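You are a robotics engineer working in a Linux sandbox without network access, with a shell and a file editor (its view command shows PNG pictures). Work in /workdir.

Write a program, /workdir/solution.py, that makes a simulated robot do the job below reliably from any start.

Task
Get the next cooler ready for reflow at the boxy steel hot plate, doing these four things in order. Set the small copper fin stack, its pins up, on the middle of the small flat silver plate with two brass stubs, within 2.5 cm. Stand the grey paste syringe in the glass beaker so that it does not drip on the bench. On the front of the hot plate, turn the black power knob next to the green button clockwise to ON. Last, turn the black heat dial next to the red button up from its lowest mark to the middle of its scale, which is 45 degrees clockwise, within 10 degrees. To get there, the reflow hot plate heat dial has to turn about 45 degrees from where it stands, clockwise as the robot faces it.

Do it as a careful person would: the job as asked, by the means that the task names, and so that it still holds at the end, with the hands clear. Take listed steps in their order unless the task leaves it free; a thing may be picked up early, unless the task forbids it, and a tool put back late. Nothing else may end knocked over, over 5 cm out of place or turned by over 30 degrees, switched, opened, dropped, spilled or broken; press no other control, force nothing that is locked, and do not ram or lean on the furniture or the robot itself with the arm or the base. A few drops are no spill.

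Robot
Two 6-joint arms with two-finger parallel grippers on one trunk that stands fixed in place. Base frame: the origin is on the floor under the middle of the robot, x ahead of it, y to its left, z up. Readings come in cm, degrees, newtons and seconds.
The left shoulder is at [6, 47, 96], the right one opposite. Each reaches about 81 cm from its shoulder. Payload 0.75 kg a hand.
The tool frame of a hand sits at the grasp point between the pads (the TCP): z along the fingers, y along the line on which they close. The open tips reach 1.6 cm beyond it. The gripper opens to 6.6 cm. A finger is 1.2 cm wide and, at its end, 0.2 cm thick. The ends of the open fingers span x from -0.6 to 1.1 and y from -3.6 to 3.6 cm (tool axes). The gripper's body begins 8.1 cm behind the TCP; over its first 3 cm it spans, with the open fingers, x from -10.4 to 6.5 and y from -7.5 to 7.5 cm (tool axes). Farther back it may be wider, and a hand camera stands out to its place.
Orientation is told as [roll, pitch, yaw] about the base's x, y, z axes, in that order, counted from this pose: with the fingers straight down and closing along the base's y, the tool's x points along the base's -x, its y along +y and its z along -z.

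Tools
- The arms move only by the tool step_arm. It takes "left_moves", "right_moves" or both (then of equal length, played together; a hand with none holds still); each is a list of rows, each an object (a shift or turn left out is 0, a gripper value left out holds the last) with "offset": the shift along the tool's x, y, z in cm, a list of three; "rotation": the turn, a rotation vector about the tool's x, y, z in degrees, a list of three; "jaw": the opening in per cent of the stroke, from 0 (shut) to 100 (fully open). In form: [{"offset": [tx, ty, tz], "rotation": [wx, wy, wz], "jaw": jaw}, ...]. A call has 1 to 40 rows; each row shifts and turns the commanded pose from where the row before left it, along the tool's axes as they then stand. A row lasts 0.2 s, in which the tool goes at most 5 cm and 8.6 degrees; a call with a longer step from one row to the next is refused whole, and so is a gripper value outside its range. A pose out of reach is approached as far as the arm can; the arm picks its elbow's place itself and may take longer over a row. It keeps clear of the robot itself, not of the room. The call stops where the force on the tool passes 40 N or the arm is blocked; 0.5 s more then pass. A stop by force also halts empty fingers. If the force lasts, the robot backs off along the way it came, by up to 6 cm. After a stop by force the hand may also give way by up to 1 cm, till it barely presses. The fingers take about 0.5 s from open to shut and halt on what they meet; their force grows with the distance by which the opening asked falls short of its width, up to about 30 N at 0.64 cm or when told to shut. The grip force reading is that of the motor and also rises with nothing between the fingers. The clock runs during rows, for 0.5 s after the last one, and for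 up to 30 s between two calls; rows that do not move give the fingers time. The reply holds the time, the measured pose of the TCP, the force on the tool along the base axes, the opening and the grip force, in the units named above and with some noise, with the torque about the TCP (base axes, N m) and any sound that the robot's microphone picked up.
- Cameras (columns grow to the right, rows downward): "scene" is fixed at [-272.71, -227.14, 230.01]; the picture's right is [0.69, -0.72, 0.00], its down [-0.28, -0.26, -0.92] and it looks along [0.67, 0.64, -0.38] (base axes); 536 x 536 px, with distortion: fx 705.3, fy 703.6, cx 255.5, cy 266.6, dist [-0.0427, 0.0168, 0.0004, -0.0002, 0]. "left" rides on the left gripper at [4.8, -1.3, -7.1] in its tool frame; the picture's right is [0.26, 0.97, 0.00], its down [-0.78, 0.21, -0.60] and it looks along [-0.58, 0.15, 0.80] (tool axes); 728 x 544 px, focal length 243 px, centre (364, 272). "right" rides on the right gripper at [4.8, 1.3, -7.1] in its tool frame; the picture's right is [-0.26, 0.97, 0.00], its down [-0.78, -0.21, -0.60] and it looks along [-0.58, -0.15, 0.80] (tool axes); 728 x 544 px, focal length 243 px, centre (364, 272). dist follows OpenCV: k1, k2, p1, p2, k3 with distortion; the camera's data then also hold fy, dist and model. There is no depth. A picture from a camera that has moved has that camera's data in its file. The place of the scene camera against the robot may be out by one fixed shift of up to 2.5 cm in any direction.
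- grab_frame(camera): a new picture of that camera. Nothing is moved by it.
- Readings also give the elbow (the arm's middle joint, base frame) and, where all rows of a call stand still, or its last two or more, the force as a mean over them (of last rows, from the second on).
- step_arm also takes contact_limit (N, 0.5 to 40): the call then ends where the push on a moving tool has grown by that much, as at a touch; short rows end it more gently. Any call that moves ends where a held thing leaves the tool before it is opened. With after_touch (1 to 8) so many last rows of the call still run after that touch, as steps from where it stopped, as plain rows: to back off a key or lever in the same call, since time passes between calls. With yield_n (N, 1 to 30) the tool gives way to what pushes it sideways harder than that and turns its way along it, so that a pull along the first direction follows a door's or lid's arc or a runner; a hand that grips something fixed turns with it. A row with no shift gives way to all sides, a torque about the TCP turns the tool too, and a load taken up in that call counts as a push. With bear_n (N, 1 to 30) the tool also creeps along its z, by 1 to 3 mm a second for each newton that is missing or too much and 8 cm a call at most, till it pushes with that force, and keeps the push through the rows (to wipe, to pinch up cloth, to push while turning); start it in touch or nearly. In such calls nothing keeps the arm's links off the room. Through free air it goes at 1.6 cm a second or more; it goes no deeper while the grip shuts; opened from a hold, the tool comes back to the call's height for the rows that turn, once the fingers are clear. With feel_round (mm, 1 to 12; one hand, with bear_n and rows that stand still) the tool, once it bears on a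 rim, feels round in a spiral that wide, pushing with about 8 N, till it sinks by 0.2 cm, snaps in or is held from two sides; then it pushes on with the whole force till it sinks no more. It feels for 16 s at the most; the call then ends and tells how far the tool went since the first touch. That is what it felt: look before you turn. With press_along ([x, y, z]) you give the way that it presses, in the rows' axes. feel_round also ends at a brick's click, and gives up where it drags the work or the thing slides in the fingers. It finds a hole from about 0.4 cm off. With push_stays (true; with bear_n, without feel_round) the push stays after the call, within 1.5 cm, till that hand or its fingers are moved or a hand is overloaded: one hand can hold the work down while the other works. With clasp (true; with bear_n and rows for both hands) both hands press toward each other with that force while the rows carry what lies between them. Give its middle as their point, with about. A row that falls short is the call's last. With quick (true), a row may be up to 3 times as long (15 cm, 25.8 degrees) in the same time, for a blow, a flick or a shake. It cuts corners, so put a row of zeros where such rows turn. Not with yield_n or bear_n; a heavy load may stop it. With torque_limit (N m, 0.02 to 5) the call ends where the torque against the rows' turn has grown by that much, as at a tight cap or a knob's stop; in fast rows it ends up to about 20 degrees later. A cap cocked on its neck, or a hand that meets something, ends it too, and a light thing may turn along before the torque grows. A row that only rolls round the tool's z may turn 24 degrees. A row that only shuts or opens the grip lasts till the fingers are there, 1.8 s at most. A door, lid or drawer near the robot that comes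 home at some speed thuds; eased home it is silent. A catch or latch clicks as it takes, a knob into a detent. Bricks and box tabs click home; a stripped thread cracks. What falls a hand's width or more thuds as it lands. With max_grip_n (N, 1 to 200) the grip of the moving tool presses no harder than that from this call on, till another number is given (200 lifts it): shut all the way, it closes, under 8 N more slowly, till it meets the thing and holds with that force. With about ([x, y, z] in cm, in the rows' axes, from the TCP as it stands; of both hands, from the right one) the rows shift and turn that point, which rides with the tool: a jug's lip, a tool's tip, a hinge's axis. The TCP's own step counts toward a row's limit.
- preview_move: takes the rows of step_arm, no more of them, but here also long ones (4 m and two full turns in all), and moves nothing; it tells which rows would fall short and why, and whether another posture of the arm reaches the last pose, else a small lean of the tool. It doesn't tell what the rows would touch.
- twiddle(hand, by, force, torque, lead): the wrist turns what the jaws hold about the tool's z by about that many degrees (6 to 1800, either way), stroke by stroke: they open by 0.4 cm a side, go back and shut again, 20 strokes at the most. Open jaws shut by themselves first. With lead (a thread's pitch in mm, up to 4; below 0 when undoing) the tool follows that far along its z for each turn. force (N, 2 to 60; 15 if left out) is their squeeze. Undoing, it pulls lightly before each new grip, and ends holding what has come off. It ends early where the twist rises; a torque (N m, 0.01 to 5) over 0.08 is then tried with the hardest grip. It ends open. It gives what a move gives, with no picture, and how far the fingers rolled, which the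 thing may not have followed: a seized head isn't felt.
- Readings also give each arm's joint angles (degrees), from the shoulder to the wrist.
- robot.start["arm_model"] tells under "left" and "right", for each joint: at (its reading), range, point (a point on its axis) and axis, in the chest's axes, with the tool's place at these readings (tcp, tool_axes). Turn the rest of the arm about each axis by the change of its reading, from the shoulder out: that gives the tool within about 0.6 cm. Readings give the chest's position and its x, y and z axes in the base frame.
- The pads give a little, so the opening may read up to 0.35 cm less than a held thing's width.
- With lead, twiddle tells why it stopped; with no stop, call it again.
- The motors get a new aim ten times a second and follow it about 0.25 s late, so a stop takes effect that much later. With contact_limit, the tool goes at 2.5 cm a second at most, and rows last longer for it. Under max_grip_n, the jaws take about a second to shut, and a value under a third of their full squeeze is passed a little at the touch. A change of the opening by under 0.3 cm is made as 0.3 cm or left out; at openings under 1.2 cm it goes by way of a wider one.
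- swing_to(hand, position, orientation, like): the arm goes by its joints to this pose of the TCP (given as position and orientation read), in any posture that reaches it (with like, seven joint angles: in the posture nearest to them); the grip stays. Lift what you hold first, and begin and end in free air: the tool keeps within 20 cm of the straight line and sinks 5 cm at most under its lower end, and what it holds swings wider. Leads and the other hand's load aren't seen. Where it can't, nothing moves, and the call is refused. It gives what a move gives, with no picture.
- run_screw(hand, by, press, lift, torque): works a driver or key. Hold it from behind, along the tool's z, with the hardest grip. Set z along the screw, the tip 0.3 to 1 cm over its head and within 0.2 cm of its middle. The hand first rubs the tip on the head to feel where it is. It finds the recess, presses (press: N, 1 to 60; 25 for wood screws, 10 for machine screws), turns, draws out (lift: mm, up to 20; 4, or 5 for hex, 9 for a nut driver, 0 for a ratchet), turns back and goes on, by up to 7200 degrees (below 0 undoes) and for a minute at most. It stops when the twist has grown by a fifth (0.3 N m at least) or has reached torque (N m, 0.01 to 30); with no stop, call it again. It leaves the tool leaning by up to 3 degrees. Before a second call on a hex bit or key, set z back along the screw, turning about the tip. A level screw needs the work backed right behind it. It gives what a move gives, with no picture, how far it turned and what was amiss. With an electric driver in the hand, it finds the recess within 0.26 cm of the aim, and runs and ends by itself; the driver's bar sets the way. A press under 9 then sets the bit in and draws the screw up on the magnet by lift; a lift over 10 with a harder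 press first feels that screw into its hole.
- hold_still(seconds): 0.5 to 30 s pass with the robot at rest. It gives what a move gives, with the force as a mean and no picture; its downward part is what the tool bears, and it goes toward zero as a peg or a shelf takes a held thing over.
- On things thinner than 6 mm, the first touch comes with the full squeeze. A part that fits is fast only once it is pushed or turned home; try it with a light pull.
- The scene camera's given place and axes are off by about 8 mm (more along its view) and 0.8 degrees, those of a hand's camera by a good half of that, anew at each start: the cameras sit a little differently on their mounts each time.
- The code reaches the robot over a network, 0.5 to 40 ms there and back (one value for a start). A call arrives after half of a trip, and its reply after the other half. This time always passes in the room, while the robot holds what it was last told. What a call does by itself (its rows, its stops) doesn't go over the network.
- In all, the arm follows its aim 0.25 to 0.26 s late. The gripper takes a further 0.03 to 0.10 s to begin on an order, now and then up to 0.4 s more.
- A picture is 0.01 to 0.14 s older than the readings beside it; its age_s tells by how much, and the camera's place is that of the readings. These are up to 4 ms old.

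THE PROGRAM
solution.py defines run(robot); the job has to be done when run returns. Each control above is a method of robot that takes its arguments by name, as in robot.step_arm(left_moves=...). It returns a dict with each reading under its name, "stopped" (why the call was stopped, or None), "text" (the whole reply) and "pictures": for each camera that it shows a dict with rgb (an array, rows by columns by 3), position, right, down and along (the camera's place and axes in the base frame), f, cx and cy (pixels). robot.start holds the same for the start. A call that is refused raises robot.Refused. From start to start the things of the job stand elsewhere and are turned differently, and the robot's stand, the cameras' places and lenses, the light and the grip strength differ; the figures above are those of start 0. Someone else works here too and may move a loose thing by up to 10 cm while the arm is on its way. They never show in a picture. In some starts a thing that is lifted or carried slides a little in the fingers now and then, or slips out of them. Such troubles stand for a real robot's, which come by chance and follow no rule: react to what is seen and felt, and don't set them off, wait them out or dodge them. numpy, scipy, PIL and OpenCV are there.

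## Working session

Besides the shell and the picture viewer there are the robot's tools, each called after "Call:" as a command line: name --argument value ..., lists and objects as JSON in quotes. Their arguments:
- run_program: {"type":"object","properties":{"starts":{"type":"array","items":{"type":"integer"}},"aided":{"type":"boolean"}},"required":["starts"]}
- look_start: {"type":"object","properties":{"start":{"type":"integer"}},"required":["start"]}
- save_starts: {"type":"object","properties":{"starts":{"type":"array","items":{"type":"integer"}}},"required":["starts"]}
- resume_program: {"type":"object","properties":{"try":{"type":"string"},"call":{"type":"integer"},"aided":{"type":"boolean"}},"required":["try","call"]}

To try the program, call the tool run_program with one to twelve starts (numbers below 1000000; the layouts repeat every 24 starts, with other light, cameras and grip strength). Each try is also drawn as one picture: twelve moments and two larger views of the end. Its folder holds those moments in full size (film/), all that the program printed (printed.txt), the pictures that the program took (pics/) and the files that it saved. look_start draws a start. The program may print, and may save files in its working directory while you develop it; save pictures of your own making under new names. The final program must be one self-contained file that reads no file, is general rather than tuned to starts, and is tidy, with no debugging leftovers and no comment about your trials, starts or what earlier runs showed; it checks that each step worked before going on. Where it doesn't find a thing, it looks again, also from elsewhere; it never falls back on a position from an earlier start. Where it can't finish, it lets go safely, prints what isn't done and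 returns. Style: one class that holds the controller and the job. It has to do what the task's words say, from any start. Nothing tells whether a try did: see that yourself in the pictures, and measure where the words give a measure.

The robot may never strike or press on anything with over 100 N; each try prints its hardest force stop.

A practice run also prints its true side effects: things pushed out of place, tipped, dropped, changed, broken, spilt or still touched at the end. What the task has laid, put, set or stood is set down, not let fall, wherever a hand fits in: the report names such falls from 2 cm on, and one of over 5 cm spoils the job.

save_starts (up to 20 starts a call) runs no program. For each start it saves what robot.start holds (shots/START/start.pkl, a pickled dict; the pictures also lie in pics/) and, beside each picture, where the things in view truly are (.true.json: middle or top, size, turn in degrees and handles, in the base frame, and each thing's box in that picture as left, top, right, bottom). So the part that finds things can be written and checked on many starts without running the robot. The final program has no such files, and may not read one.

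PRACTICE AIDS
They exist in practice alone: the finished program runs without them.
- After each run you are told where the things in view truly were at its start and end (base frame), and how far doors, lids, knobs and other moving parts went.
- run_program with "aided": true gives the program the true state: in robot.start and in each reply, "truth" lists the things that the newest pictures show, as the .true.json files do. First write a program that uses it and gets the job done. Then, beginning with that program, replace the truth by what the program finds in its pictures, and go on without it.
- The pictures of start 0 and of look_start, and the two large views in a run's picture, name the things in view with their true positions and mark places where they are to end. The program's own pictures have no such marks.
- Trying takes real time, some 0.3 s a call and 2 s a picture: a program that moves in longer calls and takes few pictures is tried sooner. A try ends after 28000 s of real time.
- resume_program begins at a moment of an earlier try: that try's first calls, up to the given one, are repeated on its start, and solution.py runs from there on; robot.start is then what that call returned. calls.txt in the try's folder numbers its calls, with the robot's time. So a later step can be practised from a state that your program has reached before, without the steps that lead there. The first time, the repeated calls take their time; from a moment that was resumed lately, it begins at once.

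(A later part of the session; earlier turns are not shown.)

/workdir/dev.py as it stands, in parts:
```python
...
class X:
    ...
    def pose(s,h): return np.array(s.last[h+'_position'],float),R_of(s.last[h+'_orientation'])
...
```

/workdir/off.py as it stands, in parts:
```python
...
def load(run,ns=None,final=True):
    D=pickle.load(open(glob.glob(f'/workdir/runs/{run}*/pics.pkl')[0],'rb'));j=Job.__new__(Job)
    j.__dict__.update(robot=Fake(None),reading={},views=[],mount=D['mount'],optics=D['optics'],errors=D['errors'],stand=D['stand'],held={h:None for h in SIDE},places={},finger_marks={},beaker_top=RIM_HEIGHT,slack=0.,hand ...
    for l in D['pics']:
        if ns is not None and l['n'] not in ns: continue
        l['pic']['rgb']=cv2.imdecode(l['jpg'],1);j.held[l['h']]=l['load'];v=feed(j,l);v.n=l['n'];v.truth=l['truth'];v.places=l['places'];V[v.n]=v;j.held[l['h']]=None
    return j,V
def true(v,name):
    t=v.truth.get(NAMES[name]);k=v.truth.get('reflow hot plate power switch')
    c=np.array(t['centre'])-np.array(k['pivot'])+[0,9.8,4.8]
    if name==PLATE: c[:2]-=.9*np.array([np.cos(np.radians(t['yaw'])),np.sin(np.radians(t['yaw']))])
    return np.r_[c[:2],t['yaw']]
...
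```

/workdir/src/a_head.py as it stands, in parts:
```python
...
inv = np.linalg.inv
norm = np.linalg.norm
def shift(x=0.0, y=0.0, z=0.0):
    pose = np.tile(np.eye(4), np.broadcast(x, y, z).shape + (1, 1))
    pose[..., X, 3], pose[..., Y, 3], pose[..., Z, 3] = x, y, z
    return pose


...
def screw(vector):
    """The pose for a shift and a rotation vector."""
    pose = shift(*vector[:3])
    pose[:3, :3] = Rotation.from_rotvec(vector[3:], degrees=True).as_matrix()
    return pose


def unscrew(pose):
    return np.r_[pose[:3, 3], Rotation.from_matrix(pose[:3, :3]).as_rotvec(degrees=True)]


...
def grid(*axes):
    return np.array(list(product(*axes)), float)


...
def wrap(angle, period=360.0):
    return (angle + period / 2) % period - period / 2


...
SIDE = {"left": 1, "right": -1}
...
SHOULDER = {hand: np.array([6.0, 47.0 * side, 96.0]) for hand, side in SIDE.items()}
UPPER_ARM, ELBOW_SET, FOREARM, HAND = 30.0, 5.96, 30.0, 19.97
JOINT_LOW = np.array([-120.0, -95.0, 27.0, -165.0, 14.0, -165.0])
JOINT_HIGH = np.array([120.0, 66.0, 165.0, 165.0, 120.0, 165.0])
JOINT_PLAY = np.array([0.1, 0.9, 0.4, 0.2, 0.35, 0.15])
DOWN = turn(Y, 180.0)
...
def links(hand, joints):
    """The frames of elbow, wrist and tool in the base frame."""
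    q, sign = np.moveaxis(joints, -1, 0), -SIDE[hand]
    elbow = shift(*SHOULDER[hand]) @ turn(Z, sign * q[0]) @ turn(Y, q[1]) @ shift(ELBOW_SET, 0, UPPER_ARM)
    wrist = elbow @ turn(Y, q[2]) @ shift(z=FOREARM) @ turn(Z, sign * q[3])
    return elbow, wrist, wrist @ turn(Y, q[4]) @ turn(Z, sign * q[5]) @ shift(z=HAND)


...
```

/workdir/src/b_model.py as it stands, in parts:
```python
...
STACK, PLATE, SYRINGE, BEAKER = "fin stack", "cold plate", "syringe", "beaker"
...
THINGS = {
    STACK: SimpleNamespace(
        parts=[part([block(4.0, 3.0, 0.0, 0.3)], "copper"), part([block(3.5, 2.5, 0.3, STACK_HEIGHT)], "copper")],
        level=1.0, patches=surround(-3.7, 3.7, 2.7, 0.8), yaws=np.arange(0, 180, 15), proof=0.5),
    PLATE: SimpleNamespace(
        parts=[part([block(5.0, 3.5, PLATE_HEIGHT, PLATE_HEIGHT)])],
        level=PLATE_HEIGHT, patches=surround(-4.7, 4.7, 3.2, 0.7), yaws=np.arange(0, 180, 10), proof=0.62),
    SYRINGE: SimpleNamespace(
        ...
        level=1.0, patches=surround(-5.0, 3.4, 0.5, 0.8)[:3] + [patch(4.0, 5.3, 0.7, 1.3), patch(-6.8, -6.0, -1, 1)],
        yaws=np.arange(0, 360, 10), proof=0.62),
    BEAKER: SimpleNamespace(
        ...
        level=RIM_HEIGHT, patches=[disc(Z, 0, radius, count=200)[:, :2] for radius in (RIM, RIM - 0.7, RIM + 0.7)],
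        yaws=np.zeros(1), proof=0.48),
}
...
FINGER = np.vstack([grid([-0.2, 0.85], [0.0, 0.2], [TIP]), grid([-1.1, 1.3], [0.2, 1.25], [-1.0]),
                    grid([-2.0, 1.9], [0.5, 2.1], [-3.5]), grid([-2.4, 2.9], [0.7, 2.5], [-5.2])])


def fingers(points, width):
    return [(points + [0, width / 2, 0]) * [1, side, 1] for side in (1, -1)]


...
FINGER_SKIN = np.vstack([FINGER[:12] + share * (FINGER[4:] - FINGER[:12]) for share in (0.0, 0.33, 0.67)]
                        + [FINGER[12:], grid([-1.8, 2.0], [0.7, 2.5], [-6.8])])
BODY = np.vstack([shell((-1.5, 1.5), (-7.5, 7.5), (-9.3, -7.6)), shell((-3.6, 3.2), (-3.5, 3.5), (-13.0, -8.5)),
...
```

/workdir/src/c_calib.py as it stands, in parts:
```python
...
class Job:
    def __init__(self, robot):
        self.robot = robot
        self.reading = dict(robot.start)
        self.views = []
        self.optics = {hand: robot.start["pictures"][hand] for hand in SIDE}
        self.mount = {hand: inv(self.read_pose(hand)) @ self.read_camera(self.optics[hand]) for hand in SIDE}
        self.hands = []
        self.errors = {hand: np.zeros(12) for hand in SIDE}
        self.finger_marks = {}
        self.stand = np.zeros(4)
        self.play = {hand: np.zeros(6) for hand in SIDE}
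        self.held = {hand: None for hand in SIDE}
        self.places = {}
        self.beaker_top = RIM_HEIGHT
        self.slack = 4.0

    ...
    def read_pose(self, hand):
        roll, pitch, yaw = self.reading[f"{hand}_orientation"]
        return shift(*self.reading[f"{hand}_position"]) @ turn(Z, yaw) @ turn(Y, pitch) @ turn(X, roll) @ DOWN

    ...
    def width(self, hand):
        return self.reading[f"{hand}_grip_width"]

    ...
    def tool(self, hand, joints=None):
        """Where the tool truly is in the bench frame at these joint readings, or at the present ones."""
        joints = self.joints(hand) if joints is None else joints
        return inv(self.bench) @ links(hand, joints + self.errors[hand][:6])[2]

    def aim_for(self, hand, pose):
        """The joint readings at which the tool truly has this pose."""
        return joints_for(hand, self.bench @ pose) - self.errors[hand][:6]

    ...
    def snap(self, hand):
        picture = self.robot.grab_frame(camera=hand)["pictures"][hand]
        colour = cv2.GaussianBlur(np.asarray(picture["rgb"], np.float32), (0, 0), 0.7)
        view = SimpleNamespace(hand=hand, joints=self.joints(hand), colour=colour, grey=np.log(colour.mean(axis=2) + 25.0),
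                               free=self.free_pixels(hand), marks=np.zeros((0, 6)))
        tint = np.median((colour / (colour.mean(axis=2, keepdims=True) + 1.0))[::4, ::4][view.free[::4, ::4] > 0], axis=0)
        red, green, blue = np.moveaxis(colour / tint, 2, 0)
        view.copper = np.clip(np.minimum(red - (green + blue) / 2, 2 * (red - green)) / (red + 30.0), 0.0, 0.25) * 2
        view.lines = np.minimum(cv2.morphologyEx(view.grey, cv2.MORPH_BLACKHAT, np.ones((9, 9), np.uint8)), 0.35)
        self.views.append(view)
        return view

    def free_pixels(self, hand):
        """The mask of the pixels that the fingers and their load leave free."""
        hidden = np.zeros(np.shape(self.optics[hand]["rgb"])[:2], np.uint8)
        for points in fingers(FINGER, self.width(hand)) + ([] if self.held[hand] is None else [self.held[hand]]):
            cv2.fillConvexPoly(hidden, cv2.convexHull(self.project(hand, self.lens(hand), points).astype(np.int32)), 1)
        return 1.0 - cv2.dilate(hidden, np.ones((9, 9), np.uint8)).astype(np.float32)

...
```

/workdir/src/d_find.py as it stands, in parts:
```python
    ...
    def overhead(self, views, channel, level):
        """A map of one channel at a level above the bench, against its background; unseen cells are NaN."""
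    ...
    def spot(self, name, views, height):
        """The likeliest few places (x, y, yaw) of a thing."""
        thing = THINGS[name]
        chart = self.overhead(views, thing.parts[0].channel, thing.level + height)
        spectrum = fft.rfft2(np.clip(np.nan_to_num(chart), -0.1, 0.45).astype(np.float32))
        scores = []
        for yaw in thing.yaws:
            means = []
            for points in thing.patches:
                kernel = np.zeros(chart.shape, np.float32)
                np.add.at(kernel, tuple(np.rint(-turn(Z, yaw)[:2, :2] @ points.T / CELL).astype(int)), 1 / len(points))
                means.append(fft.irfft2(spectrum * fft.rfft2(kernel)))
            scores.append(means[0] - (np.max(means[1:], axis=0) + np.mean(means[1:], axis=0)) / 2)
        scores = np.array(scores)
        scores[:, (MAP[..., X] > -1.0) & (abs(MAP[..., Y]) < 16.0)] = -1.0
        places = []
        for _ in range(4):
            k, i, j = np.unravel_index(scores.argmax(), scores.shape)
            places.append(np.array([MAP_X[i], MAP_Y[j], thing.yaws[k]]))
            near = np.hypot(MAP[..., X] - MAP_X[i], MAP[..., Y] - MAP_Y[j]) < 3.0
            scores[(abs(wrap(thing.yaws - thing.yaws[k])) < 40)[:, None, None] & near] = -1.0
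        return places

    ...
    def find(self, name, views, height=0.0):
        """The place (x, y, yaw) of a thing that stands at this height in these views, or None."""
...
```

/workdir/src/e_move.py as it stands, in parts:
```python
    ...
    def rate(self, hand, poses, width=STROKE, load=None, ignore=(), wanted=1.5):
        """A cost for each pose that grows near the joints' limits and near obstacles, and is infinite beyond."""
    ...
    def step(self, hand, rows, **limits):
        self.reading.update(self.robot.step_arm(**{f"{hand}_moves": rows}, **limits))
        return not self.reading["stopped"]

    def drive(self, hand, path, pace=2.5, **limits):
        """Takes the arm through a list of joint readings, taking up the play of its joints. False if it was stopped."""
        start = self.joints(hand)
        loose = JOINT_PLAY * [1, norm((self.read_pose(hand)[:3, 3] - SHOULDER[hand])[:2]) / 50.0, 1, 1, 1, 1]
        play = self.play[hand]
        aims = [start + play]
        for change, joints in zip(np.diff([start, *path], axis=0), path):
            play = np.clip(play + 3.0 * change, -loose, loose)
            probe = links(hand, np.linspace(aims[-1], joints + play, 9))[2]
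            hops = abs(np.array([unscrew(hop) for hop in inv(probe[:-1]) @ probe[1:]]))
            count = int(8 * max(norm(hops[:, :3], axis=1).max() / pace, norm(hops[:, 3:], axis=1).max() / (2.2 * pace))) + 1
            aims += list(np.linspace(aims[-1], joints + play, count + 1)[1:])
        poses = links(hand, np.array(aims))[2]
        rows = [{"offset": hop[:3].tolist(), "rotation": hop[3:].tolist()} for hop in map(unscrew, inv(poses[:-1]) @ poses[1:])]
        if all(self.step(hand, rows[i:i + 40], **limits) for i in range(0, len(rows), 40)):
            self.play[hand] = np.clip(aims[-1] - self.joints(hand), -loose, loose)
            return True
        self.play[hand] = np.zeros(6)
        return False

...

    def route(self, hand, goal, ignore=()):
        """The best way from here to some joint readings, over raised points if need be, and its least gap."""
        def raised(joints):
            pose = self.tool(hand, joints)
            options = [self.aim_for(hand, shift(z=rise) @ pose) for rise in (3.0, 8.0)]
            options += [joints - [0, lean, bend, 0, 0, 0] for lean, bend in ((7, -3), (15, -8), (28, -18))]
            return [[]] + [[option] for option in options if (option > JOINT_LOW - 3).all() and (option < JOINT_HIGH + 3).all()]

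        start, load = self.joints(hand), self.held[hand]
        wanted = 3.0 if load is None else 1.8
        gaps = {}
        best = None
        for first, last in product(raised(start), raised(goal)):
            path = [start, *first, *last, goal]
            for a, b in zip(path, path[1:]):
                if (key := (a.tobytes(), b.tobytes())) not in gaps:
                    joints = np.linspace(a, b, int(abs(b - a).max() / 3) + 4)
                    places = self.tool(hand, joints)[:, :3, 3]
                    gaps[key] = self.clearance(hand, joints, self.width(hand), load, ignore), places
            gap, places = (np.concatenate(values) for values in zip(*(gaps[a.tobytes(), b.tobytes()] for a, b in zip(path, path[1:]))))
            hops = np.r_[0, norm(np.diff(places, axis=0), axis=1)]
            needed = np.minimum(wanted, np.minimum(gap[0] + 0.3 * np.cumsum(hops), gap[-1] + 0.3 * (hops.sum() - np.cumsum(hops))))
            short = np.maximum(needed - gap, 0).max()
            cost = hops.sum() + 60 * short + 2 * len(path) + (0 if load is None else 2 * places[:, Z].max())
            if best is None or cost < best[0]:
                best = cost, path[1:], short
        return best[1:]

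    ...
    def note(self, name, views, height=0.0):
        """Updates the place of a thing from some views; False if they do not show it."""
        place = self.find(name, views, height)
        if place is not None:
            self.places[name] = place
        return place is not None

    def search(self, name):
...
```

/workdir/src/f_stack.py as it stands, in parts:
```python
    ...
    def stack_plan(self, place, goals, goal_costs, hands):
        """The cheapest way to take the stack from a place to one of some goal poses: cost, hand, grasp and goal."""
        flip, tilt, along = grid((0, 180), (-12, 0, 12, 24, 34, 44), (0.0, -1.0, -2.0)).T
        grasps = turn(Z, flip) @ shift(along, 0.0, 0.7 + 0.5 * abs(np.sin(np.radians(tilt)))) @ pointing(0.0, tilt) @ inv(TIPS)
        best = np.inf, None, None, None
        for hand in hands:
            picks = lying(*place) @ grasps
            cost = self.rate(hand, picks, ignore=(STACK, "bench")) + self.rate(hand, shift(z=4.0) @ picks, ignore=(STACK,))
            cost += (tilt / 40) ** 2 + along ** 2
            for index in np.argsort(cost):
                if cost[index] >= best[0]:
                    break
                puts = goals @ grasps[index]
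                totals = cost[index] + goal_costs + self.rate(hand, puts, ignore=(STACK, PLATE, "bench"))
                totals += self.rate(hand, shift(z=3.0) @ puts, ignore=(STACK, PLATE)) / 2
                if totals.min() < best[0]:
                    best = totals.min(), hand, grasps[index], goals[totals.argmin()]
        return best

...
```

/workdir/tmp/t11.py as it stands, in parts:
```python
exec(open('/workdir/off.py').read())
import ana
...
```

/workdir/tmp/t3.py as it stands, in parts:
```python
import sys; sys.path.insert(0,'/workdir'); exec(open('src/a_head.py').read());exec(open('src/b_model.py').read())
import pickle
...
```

View /workdir/tmp/a.png

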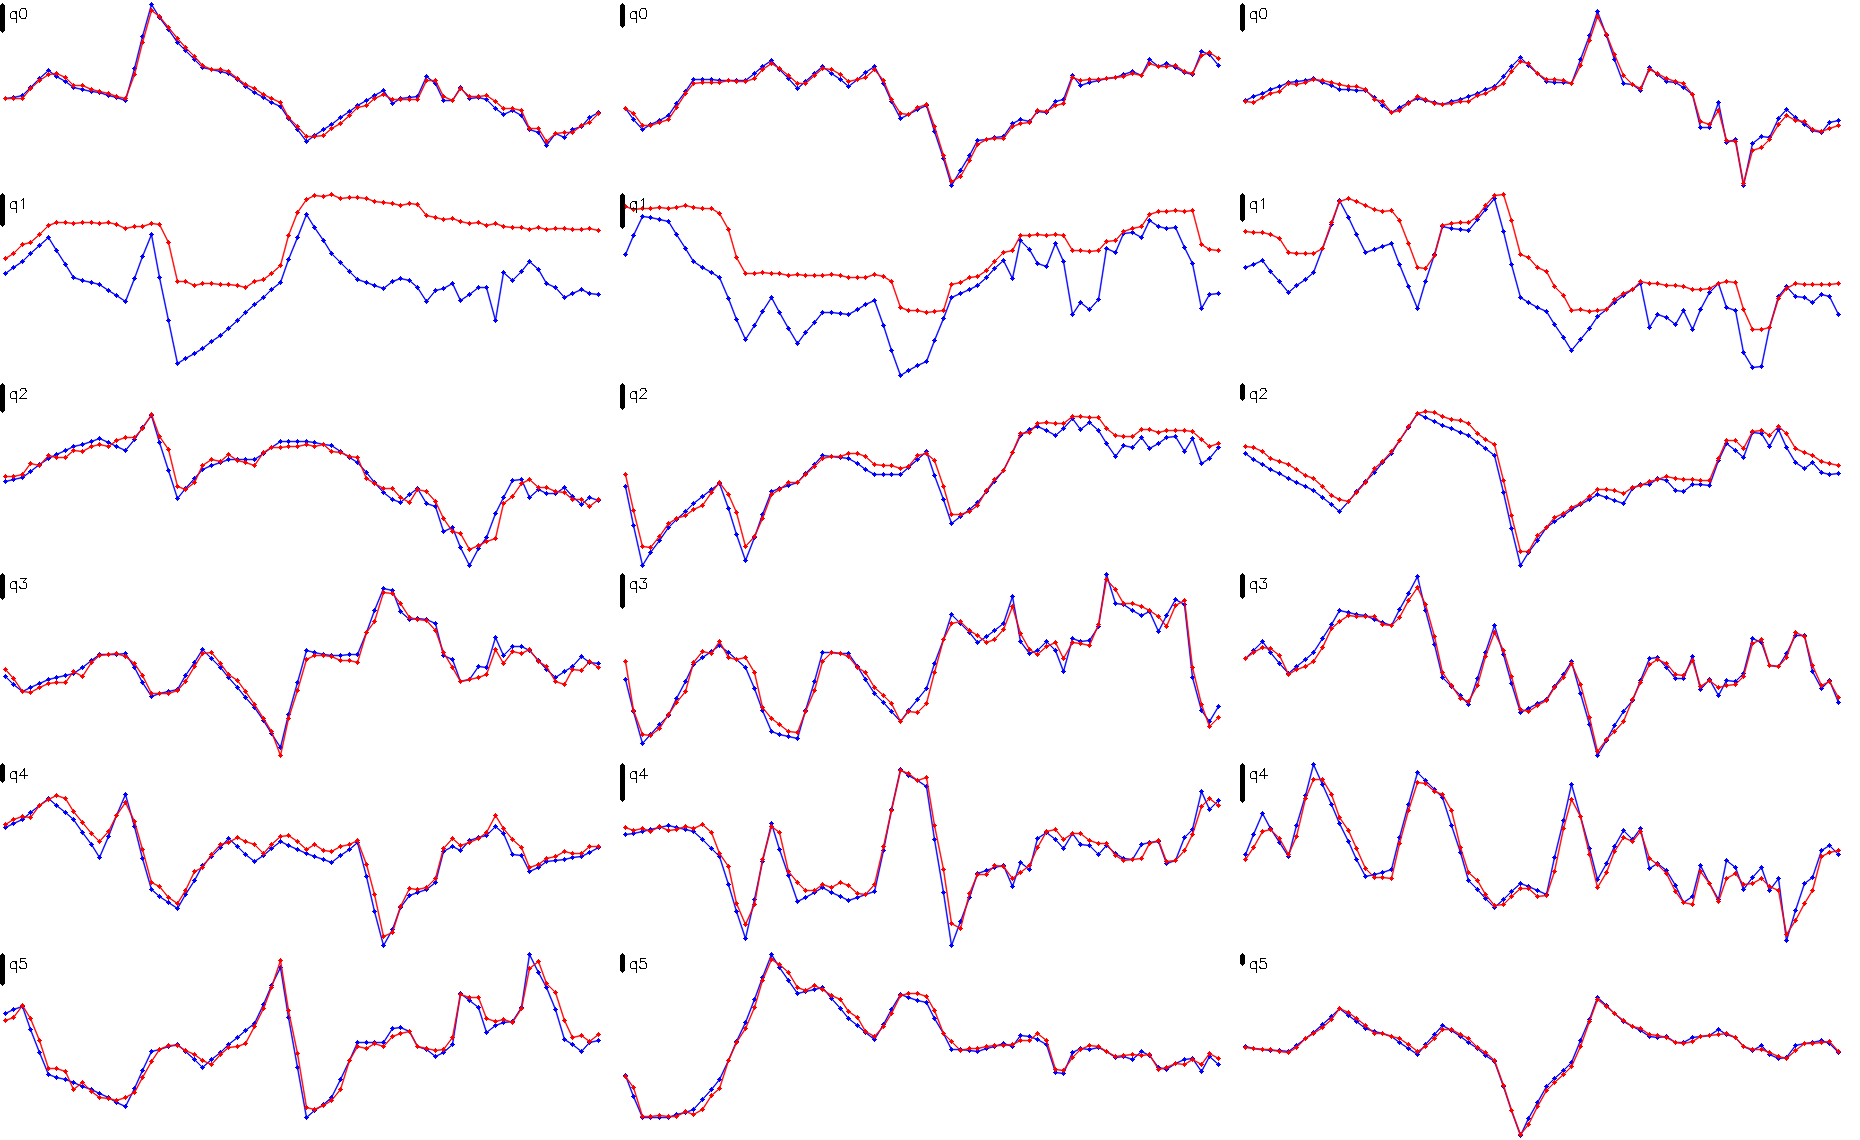

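```bash
cd /workdir; python - <<'EOF'
s=open('src/a_head.py').read()
s=s.replace("JOINT_LOW = np.array([-120.0, -95.0, 27.0,","JOINT_LOW = np.array([-120.0, -95.0, 31.0,")
s=s.replace("JOINT_PLAY = np.array([0.1, 0.9, 0.4, 0.2, 0.35, 0.15])","JOINT_PLAY, PLAY_PER_CM = np.array([0.1, 0.5, 0.15, 0.1, 0.2, 0.1]), np.array([0, 0.0125, 0, 0, 0, 0])")
open('src/a_head.py','w').write(s)
s=open('src/e_move.py').read()
a=s.index('    def drive(');b=s.index('    def route(')
s=s[:a]+'''    def drive(self, hand, path, pace):
        """Takes the arm through a list of joint readings, taking up the play of its joints. False if it was stopped."""
        start, play = self.joints(hand), self.play[hand]
        loose = JOINT_PLAY + PLAY_PER_CM * norm((self.read_pose(hand)[:3, 3] - SHOULDER[hand])[:2])
        aims = [start + play]
        for change, joints in zip(np.diff([start, *path], axis=0), path):
            play = np.clip(play + 4.0 * loose * change, -loose, loose)
            probe = links(hand, np.linspace(aims[-1], joints + play, 9))[2]
            hops = np.array([unscrew(hop) for hop in inv(probe[:-1]) @ probe[1:]])
            count = int(8 * max(norm(hops[:, :3], axis=1).max(), norm(hops[:, 3:], axis=1).max() / 2.2) / pace) + 1
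            aims += list(np.linspace(aims[-1], joints + play, count + 1)[1:])
        poses = links(hand, np.array(aims))[2]
        rows = [{"offset": hop[:3].tolist(), "rotation": hop[3:].tolist()} for hop in map(unscrew, inv(poses[:-1]) @ poses[1:])]
        through = all(self.step(hand, rows[i:i + 40]) for i in range(0, len(rows), 40))
        lag = (aims[-1] - self.joints(hand)) * through
        self.play[hand] = np.clip(lag, -loose, loose)
        self.strain[hand] = (self.strain[hand] + lag - self.play[hand]) * through
        return through

    def nudge(self, hand, pose):
        """One short move to a pose. Where the shoulder would hardly turn, the finer joints stand in for it."""
        goal = self.aim_for(hand, pose)
        change = goal[1] - self.joints(hand)[1]
        if abs(change) < 0.5:
            effect = np.array([unscrew(hop) for hop in inv(pose) @ self.tool(hand, goal + np.eye(6))]).T
            effect[3:] *= 0.05
            goal = goal + np.insert(np.linalg.lstsq(np.delete(effect, 1, axis=1), effect[:, 1] * change, rcond=None)[0], 1, -change)
        return self.drive(hand, [goal], 1.2)

    def miss(self, hand, pose):
        error = unscrew(inv(pose) @ self.tool(hand))
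        return max(norm(error[:3]), norm(error[3:]) / 10)

    def settle(self, hand, pose, within=0.2, tries=5):
        """Corrects the tool's pose till it reads right; False if it does not get there."""
        for _ in range(tries):
            if self.miss(hand, pose) < within or not self.nudge(hand, pose):
                break
        return self.miss(hand, pose) < within

    def relax(self, hand):
        """Takes back the part of the command that the tool could not follow."""
        self.play[hand], self.strain[hand] = self.play[hand] + self.strain[hand], np.zeros(6)
        self.drive(hand, [self.joints(hand)], 1.2)

    def slide(self, hand, pose, stride=1.2):
        """Moves the tool straight to a pose in corrected strides. If something holds it back, it gives up gently."""
        start = self.tool(hand)
        way = unscrew(inv(start) @ pose)
        count = int(max(norm(way[:3]), norm(way[3:]) / 5) / stride) + 1
        for index in range(1, count + 1):
            self.strain[hand] = np.zeros(6)
            waypoint = start @ screw(way * index / count)
            if not (self.nudge(hand, waypoint) and self.settle(hand, waypoint, 0.6, 1)):
                self.relax(hand)
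                return False
        return True

'''+s[b:]
open('src/e_move.py','w').write(s)
s=open('src/e_move.py').read()
s=s.replace('''        if place is not None:
            self.places[name] = place
        return place is not None
''','''        if place is None:
            return False
        if name in self.places:
            place[2] = self.places[name][2] + wrap(place[2] - self.places[name][2], THINGS[name].period)
        self.places[name] = place
        return True
''')
open('src/e_move.py','w').write(s)
s=open('src/b_model.py').read()
s=s.replace("yaws=np.arange(0, 180, 15), proof","period=180.0, proof").replace("yaws=np.arange(0, 180, 10), proof","period=180.0, proof").replace("yaws=np.arange(0, 360, 10), proof","period=360.0, proof").replace("yaws=np.zeros(1), proof","period=0.01, proof")
s=s.replace('''grid([-2.4, 2.9], [0.7, 2.5], [-5.2])])
''','''grid([-2.4, 2.9], [0.7, 2.5], [-5.2])])
KNUCKLE = grid([-2.4, 2.9], [0.0, 2.6], [-4.6, -7.0])
''')
s=s.replace("+ [FINGER[12:], grid([-1.8, 2.0], [0.7, 2.5], [-6.8])])","+ [FINGER[12:], grid([-1.8, 2.0], [0.0, 2.5], [-6.8])])")
open('src/b_model.py','w').write(s)
s=open('src/c_calib.py').read()
s=s.replace("        self.held = {","        self.strain = {hand: np.zeros(6) for hand in SIDE}\n        self.held = {")
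s=s.replace("for points in fingers(FINGER, self.width(hand)) + ([] if self.held[hand] is None else [self.held[hand]]):","load = [] if self.held[hand] is None else [self.held[hand]]\n        for points in fingers(FINGER, self.width(hand)) + fingers(KNUCKLE, self.width(hand)) + load:")
s=s.replace("np.minimum(red - (green + blue) / 2, 2 * (red - green))","np.minimum(red - (green + blue) / 2, 3 * (red - green) - 1.5 * np.maximum(green - blue, 0))")
open('src/c_calib.py','w').write(s)
s=open('src/d_find.py').read()
s=s.replace("        scores = []\n        for yaw in thing.yaws:","        yaws, scores = np.arange(0.0, thing.period, 10.0), []\n        for yaw in yaws:").replace("thing.yaws","yaws")
s=s.replace("for _ in range(4):","for _ in range(5):").replace("(abs(wrap(yaws - yaws[k])) < 40)","(abs(wrap(yaws - yaws[k], thing.period)) < 55)")
open('src/d_find.py','w').write(s)
s=open('src/f_stack.py').read()
s=s.replace("self.rate(hand, shift(z=4.0) @ picks, ignore=(STACK,))","self.rate(hand, picks @ shift(z=-6.0), ignore=(STACK,))")
open('src/f_stack.py','w').write(s)
EOF
cat > tmp/t12.py <<'EOF'
exec(open('/workdir/off.py').read())
j,V=load('008_start0');v=V[46]
print(j.find(STACK,list(V.values())),[(p,round(s,2)) for p,s in j.last_fits],true(v,STACK))
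ch=j.overhead(list(V.values()),'copper',1.)
a=np.clip(np.nan_to_num(ch)*400+40,0,255).astype('u1')[::-1,::-1]
j,V=load('008_start5',[49,62]);print(j.find(STACK,[V[49]]),[(p,round(s,2)) for p,s in j.last_fits],true(V[49],STACK))
b=np.clip(np.nan_to_num(j.overhead([V[49]],'copper',1.))*400+40,0,255).astype('u1')[::-1,::-1]
v=V[62];c=cv2.resize((v.colour.mean(2)*(.6+.4*v.free)+60*(1-v.free)).astype('u1')[::-1,::-1],(257,192));d=cv2.resize((v.copper*500).astype('u1')[::-1,::-1],(257,192))
cv2.imwrite('tmp/a.png',cv2.resize(np.vstack([np.hstack([a,c]),np.hstack([b,d])]),None,fx=2,fy=2))
EOF
python tmp/t12.py
```

```text
[ -3.76  -0.39 109.65] [(array([ -3.76,  -0.39, 109.65]), np.float64(0.71)), (array([-2.41, -1.31, 20.31]), np.float64(0.43)), (array([ -3.75,  -0.4 , 109.34]), np.float64(0.68)), (array([-16.22,  26.07, 138.59]), np.float64(0.07)), (array([ -3.85,   0.6 , 177.87]), np.float64(0.25))] [ -3.6  -0.5 -70. ]
None [(array([ -9.59,  -1.81, 115.17]), np.float64(0.16)), (array([-10.09,  -1.77,  44.97]), np.float64(0.18)), (array([-9.86, -4.33, 47.31]), np.float64(0.14)), (array([ -9.41,  -4.82, 128.95]), np.float64(0.19)), (array([-10.89,   1.07, 142.22]), np.float64(0.17))] [-10.1  -1.9  97. ]
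```

```bash
cd /workdir; ls; wc -l src/*; cat src/a_head.py src/b_model.py
```

```text
__pycache__
ana.py
dev.py
devjob.py
fing.py
fit1.py
fit2.py
kin.py
meas.py
mont.py
off.py
pics
runs
sfm.py
sheet.py
shots
solution.py
src
start0
summ.py
tmp
  107 src/a_head.py
  116 src/b_model.py
  216 src/c_calib.py
   63 src/d_find.py
  247 src/e_move.py
   27 src/f_stack.py
  776 total
"""Gets a cooler ready for reflow with two arms and their hand cameras.

Lengths are in cm, angles in degrees, poses are 4 x 4 matrices. The job is planned in the bench
frame: its origin lies on the bench under the middle of the hot plate's front panel, x runs into
the panel, y to the left and z up.
"""
from itertools import product
from types import SimpleNamespace

import cv2
import numpy as np
from scipy import fft
from scipy.optimize import least_squares
from scipy.spatial.transform import Rotation

X, Y, Z = range(3)
inv = np.linalg.inv
norm = np.linalg.norm


def shift(x=0.0, y=0.0, z=0.0):
    pose = np.tile(np.eye(4), np.broadcast(x, y, z).shape + (1, 1))
    pose[..., X, 3], pose[..., Y, 3], pose[..., Z, 3] = x, y, z
    return pose


def turn(axis, degrees):
    angle = np.radians(degrees)
    i, j = (axis + 1) % 3, (axis + 2) % 3
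    pose = np.tile(np.eye(4), np.shape(angle) + (1, 1))
    pose[..., i, i] = pose[..., j, j] = np.cos(angle)
    pose[..., j, i], pose[..., i, j] = np.sin(angle), -np.sin(angle)
    return pose


def screw(vector):
    """The pose for a shift and a rotation vector."""
    pose = shift(*vector[:3])
    pose[:3, :3] = Rotation.from_rotvec(vector[3:], degrees=True).as_matrix()
    return pose


def unscrew(pose):
    return np.r_[pose[:3, 3], Rotation.from_matrix(pose[:3, :3]).as_rotvec(degrees=True)]


def lying(x, y, yaw, z=0.0):
    return shift(x, y, z) @ turn(Z, yaw)


def carry(pose, points):
    return np.asarray(points) @ np.swapaxes(pose[..., :3, :3], -1, -2) + pose[..., None, :3, 3]


def grid(*axes):
    return np.array(list(product(*axes)), float)


def disc(axis, level, radius, centre=(0.0, 0.0), count=20):
    angle = np.linspace(0, 2 * np.pi, count, endpoint=False)
    return np.insert(radius * np.c_[np.cos(angle), np.sin(angle)] + centre, axis, level, axis=1)


def arc(y, x):
    return np.degrees(np.arctan2(y, x))


def wrap(angle, period=360.0):
    return (angle + period / 2) % period - period / 2


# The arms.
SIDE = {"left": 1, "right": -1}
OTHER = {"left": "right", "right": "left"}
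SHOULDER = {hand: np.array([6.0, 47.0 * side, 96.0]) for hand, side in SIDE.items()}
UPPER_ARM, ELBOW_SET, FOREARM, HAND = 30.0, 5.96, 30.0, 19.97
JOINT_LOW = np.array([-120.0, -95.0, 31.0, -165.0, 14.0, -165.0])
JOINT_HIGH = np.array([120.0, 66.0, 165.0, 165.0, 120.0, 165.0])
JOINT_PLAY, PLAY_PER_CM = np.array([0.1, 0.5, 0.15, 0.1, 0.2, 0.1]), np.array([0, 0.0125, 0, 0, 0, 0])
DOWN = turn(Y, 180.0)
STROKE, TIP = 6.6, 1.6

# How far the six joint readings and the shift and turn of a hand camera's mount may be out.
ARM_DOUBT = np.array([1.2, 1.2, 1.5, 3.0, 2.5, 3.0, 0.45, 0.45, 0.45, 0.3, 0.3, 0.3])


def links(hand, joints):
    """The frames of elbow, wrist and tool in the base frame."""
    q, sign = np.moveaxis(joints, -1, 0), -SIDE[hand]
    elbow = shift(*SHOULDER[hand]) @ turn(Z, sign * q[0]) @ turn(Y, q[1]) @ shift(ELBOW_SET, 0, UPPER_ARM)
    wrist = elbow @ turn(Y, q[2]) @ shift(z=FOREARM) @ turn(Z, sign * q[3])
    return elbow, wrist, wrist @ turn(Y, q[4]) @ turn(Z, sign * q[5]) @ shift(z=HAND)


def joints_for(hand, pose):
    """The joint angles for a tool pose in the base frame; past its reach the arm is straight."""
    x, y, z = np.moveaxis(pose[..., :3, 3] - HAND * pose[..., :3, Z] - SHOULDER[hand], -1, 0)
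    upper, crook = np.hypot(UPPER_ARM, ELBOW_SET), arc(ELBOW_SET, UPPER_ARM)
    cosine = (x * x + y * y + z * z - upper ** 2 - FOREARM ** 2) / (2 * upper * FOREARM)
    bend = np.arccos(np.clip(cosine, -1, 1))
    lean = arc(np.hypot(x, y), z) - arc(FOREARM * np.sin(bend), upper + FOREARM * np.cos(bend)) - crook
    elbow, sign = np.degrees(bend) + crook, -SIDE[hand]
    rest = turn(Y, -lean - elbow) @ turn(Z, -arc(y, x)) @ pose
    return np.stack([sign * arc(y, x), lean, elbow, sign * arc(rest[..., 1, 2], rest[..., 0, 2]),
                     np.degrees(np.arccos(np.clip(rest[..., 2, 2], -1, 1))),
                     sign * arc(rest[..., 2, 1], -rest[..., 2, 0])], axis=-1)


def part(points, channel="grey", inside=1):
    """A convex piece of an outline; inside tells whether it is lighter (1), darker (-1) or either (0)."""
    return SimpleNamespace(points=np.vstack(points), channel=channel, inside=inside)


# The hot plate.
GREEN, RED = np.array([-0.75, 2.23, 4.8]), np.array([-0.75, -3.4, 4.8])
BUTTON_WIDTH = 2.3
KNOBS = {"power knob": np.array([0.0, 9.8, 4.8]), "heat dial": np.array([0.0, -10.8, 6.0])}
HOT_PLATE = [
    part([grid([0.0], [-1.8, 8.78], [8.14, 10.81])], inside=-1),
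    part([grid([0.09], [-14.3, 14.3], [1.5, 11.62])]),
    part([grid([2.14], [-13.0, 13.05], [14.87]), grid([26.0], [-13.0, 13.05], [15.08])], inside=0),
]



def block(half_length, half_width, bottom, top, middle=0.0):
    return grid([middle - half_length, middle + half_length], [-half_width, half_width], [bottom, top])


def patch(x0, x1, y0, y1):
    return grid(np.arange(x0, x1 + 0.01, 0.1), np.arange(y0, y1 + 0.01, 0.1))


def surround(x0, x1, half_width, gap):
    """The inside of a rectangle, followed by a strip beyond each of its sides."""
    w = half_width
    return [patch(x0, x1, -w, w), patch(x0, x1, w + gap, w + gap + 0.7), patch(x0, x1, -w - gap - 0.7, -w - gap),
            patch(x1 + gap, x1 + gap + 0.7, -w, w), patch(x0 - gap - 0.7, x0 - gap, -w, w)]


# The loose things: their outlines, and the patches at some level by which they are first spotted.
STACK, PLATE, SYRINGE, BEAKER = "fin stack", "cold plate", "syringe", "beaker"
STACK_HEIGHT, PLATE_HEIGHT, BARREL, RIM, RIM_HEIGHT = 2.3, 1.4, 0.9, 3.5, 9.45
THINGS = {
    STACK: SimpleNamespace(
        parts=[part([block(4.0, 3.0, 0.0, 0.3)], "copper"), part([block(3.5, 2.5, 0.3, STACK_HEIGHT)], "copper")],
        level=1.0, patches=surround(-3.7, 3.7, 2.7, 0.8), period=180.0, proof=0.5),
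    PLATE: SimpleNamespace(
        parts=[part([block(5.0, 3.5, PLATE_HEIGHT, PLATE_HEIGHT)])],
        level=PLATE_HEIGHT, patches=surround(-4.7, 4.7, 3.2, 0.7), period=180.0, proof=0.62),
    SYRINGE: SimpleNamespace(
        parts=[part([disc(X, -5.0, BARREL, (0, BARREL)), disc(X, 3.0, BARREL, (0, BARREL)), disc(X, 3.8, 0.25, (0, BARREL))]),
               part([block(0.15, 1.5, 0.0, 1.8, -5.15)]),
               part([disc(X, 3.8, 0.2, (0, BARREL)), disc(X, 5.3, 0.2, (0, BARREL))])],
        level=1.0, patches=surround(-5.0, 3.4, 0.5, 0.8)[:3] + [patch(4.0, 5.3, 0.7, 1.3), patch(-6.8, -6.0, -1, 1)],
        period=360.0, proof=0.62),
    BEAKER: SimpleNamespace(
        parts=[part([disc(Z, RIM_HEIGHT, RIM + 0.12, count=32)], "lines")],
        level=RIM_HEIGHT, patches=[disc(Z, 0, radius, count=200)[:, :2] for radius in (RIM, RIM - 0.7, RIM + 0.7)],
        period=0.01, proof=0.48),
}
BULK = {STACK: (4.0, 3.0, STACK_HEIGHT / 2), PLATE: (5.5, 3.5, PLATE_HEIGHT / 2), SYRINGE: (5.3, 1.2, BARREL)}
CELL = 0.25
MAP_X, MAP_Y = np.arange(-36.0, 12.0, CELL), np.arange(-48.0, 48.0, CELL)
MAP = np.dstack(np.meshgrid(MAP_X, MAP_Y, [0.0], indexing="ij"))

# A finger, with y counted from its pad: its outline toward the camera, and its hull.
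FINGER_EDGE = np.array([[-1.79, 0.43, -2.95], [-0.18, 0.0, 1.58], [0.82, 0.03, 1.64], [1.19, 1.11, -0.45]])
FINGER = np.vstack([grid([-0.2, 0.85], [0.0, 0.2], [TIP]), grid([-1.1, 1.3], [0.2, 1.25], [-1.0]),
                    grid([-2.0, 1.9], [0.5, 2.1], [-3.5]), grid([-2.4, 2.9], [0.7, 2.5], [-5.2])])
KNUCKLE = grid([-2.4, 2.9], [0.0, 2.6], [-4.6, -7.0])


def fingers(points, width):
    return [(points + [0, width / 2, 0]) * [1, side, 1] for side in (1, -1)]


def shell(xs, ys, zs):
    """Points about 1.6 cm apart on the faces of a box."""
    points = grid(*(np.linspace(low, high, int((high - low) / 1.8) + 2) for low, high in (xs, ys, zs)))
    return points[((points == points.min(axis=0)) | (points == points.max(axis=0))).any(axis=1)]


TIPS = shift(0.33, 0.0, TIP)
FINGER_SKIN = np.vstack([FINGER[:12] + share * (FINGER[4:] - FINGER[:12]) for share in (0.0, 0.33, 0.67)]
                        + [FINGER[12:], grid([-1.8, 2.0], [0.0, 2.5], [-6.8])])
BODY = np.vstack([shell((-1.5, 1.5), (-7.5, 7.5), (-9.3, -7.6)), shell((-3.6, 3.2), (-3.5, 3.5), (-13.0, -8.5)),
                  shell((-11.3, -6.3), (-2.3, 2.3), (-14.3, -9.3)), shell((4.0, 6.5), (-2.5, 2.5), (-9.5, -7.2))])


def box_distance(points, pose, half):
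    beyond = abs(carry(inv(pose), points) - [0, 0, half[Z]]) - half
    return norm(np.maximum(beyond, 0), axis=-1) + np.minimum(beyond.max(axis=-1), 0)


def pointing(azimuth, tilt, roll=0.0):
    """The tool turned so that it points by tilt from straight down toward azimuth, its camera underneath."""
    return turn(Z, azimuth) @ turn(Y, -np.asarray(tilt)) @ DOWN @ turn(Z, roll)


def sample(image, pixels):
    pixels = pixels.astype(np.float32)
    return cv2.remap(image, pixels[..., 0], pixels[..., 1], cv2.INTER_LINEAR)


def seek_edge(image, free, pixels, normals, reach, inside):
    """How far along each normal the best edge lies, and how strong it is (-1 where it is hidden)."""
    steps = np.arange(-reach - 1.5, reach + 1.6, 0.5)
    track = pixels[:, None] + steps[:, None] * normals[:, None]
    profile = sample(image, track)
    slope = profile[:, :-4] - profile[:, 4:]
    slope = slope * inside if inside else abs(slope)
    best = slope[:, 1:-1].argmax(axis=1) + 1
    before, peak, after = (slope[np.arange(len(best)), best + i] for i in (-1, 0, 1))
    seen = sample(free, track).min(axis=1) > 0.99
    offset = steps[best + 2] + 0.25 * np.clip((before - after) / np.minimum(before - 2 * peak + after, -1e-6), -1, 1)
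    return offset, np.where(seen, np.maximum(peak, 0.0) * (peak >= np.maximum(before, after)), -1.0)


def soften(errors):
    """Residuals whose squares make a Cauchy loss."""
    return np.sign(errors) * np.sqrt(np.log1p(errors ** 2))
```

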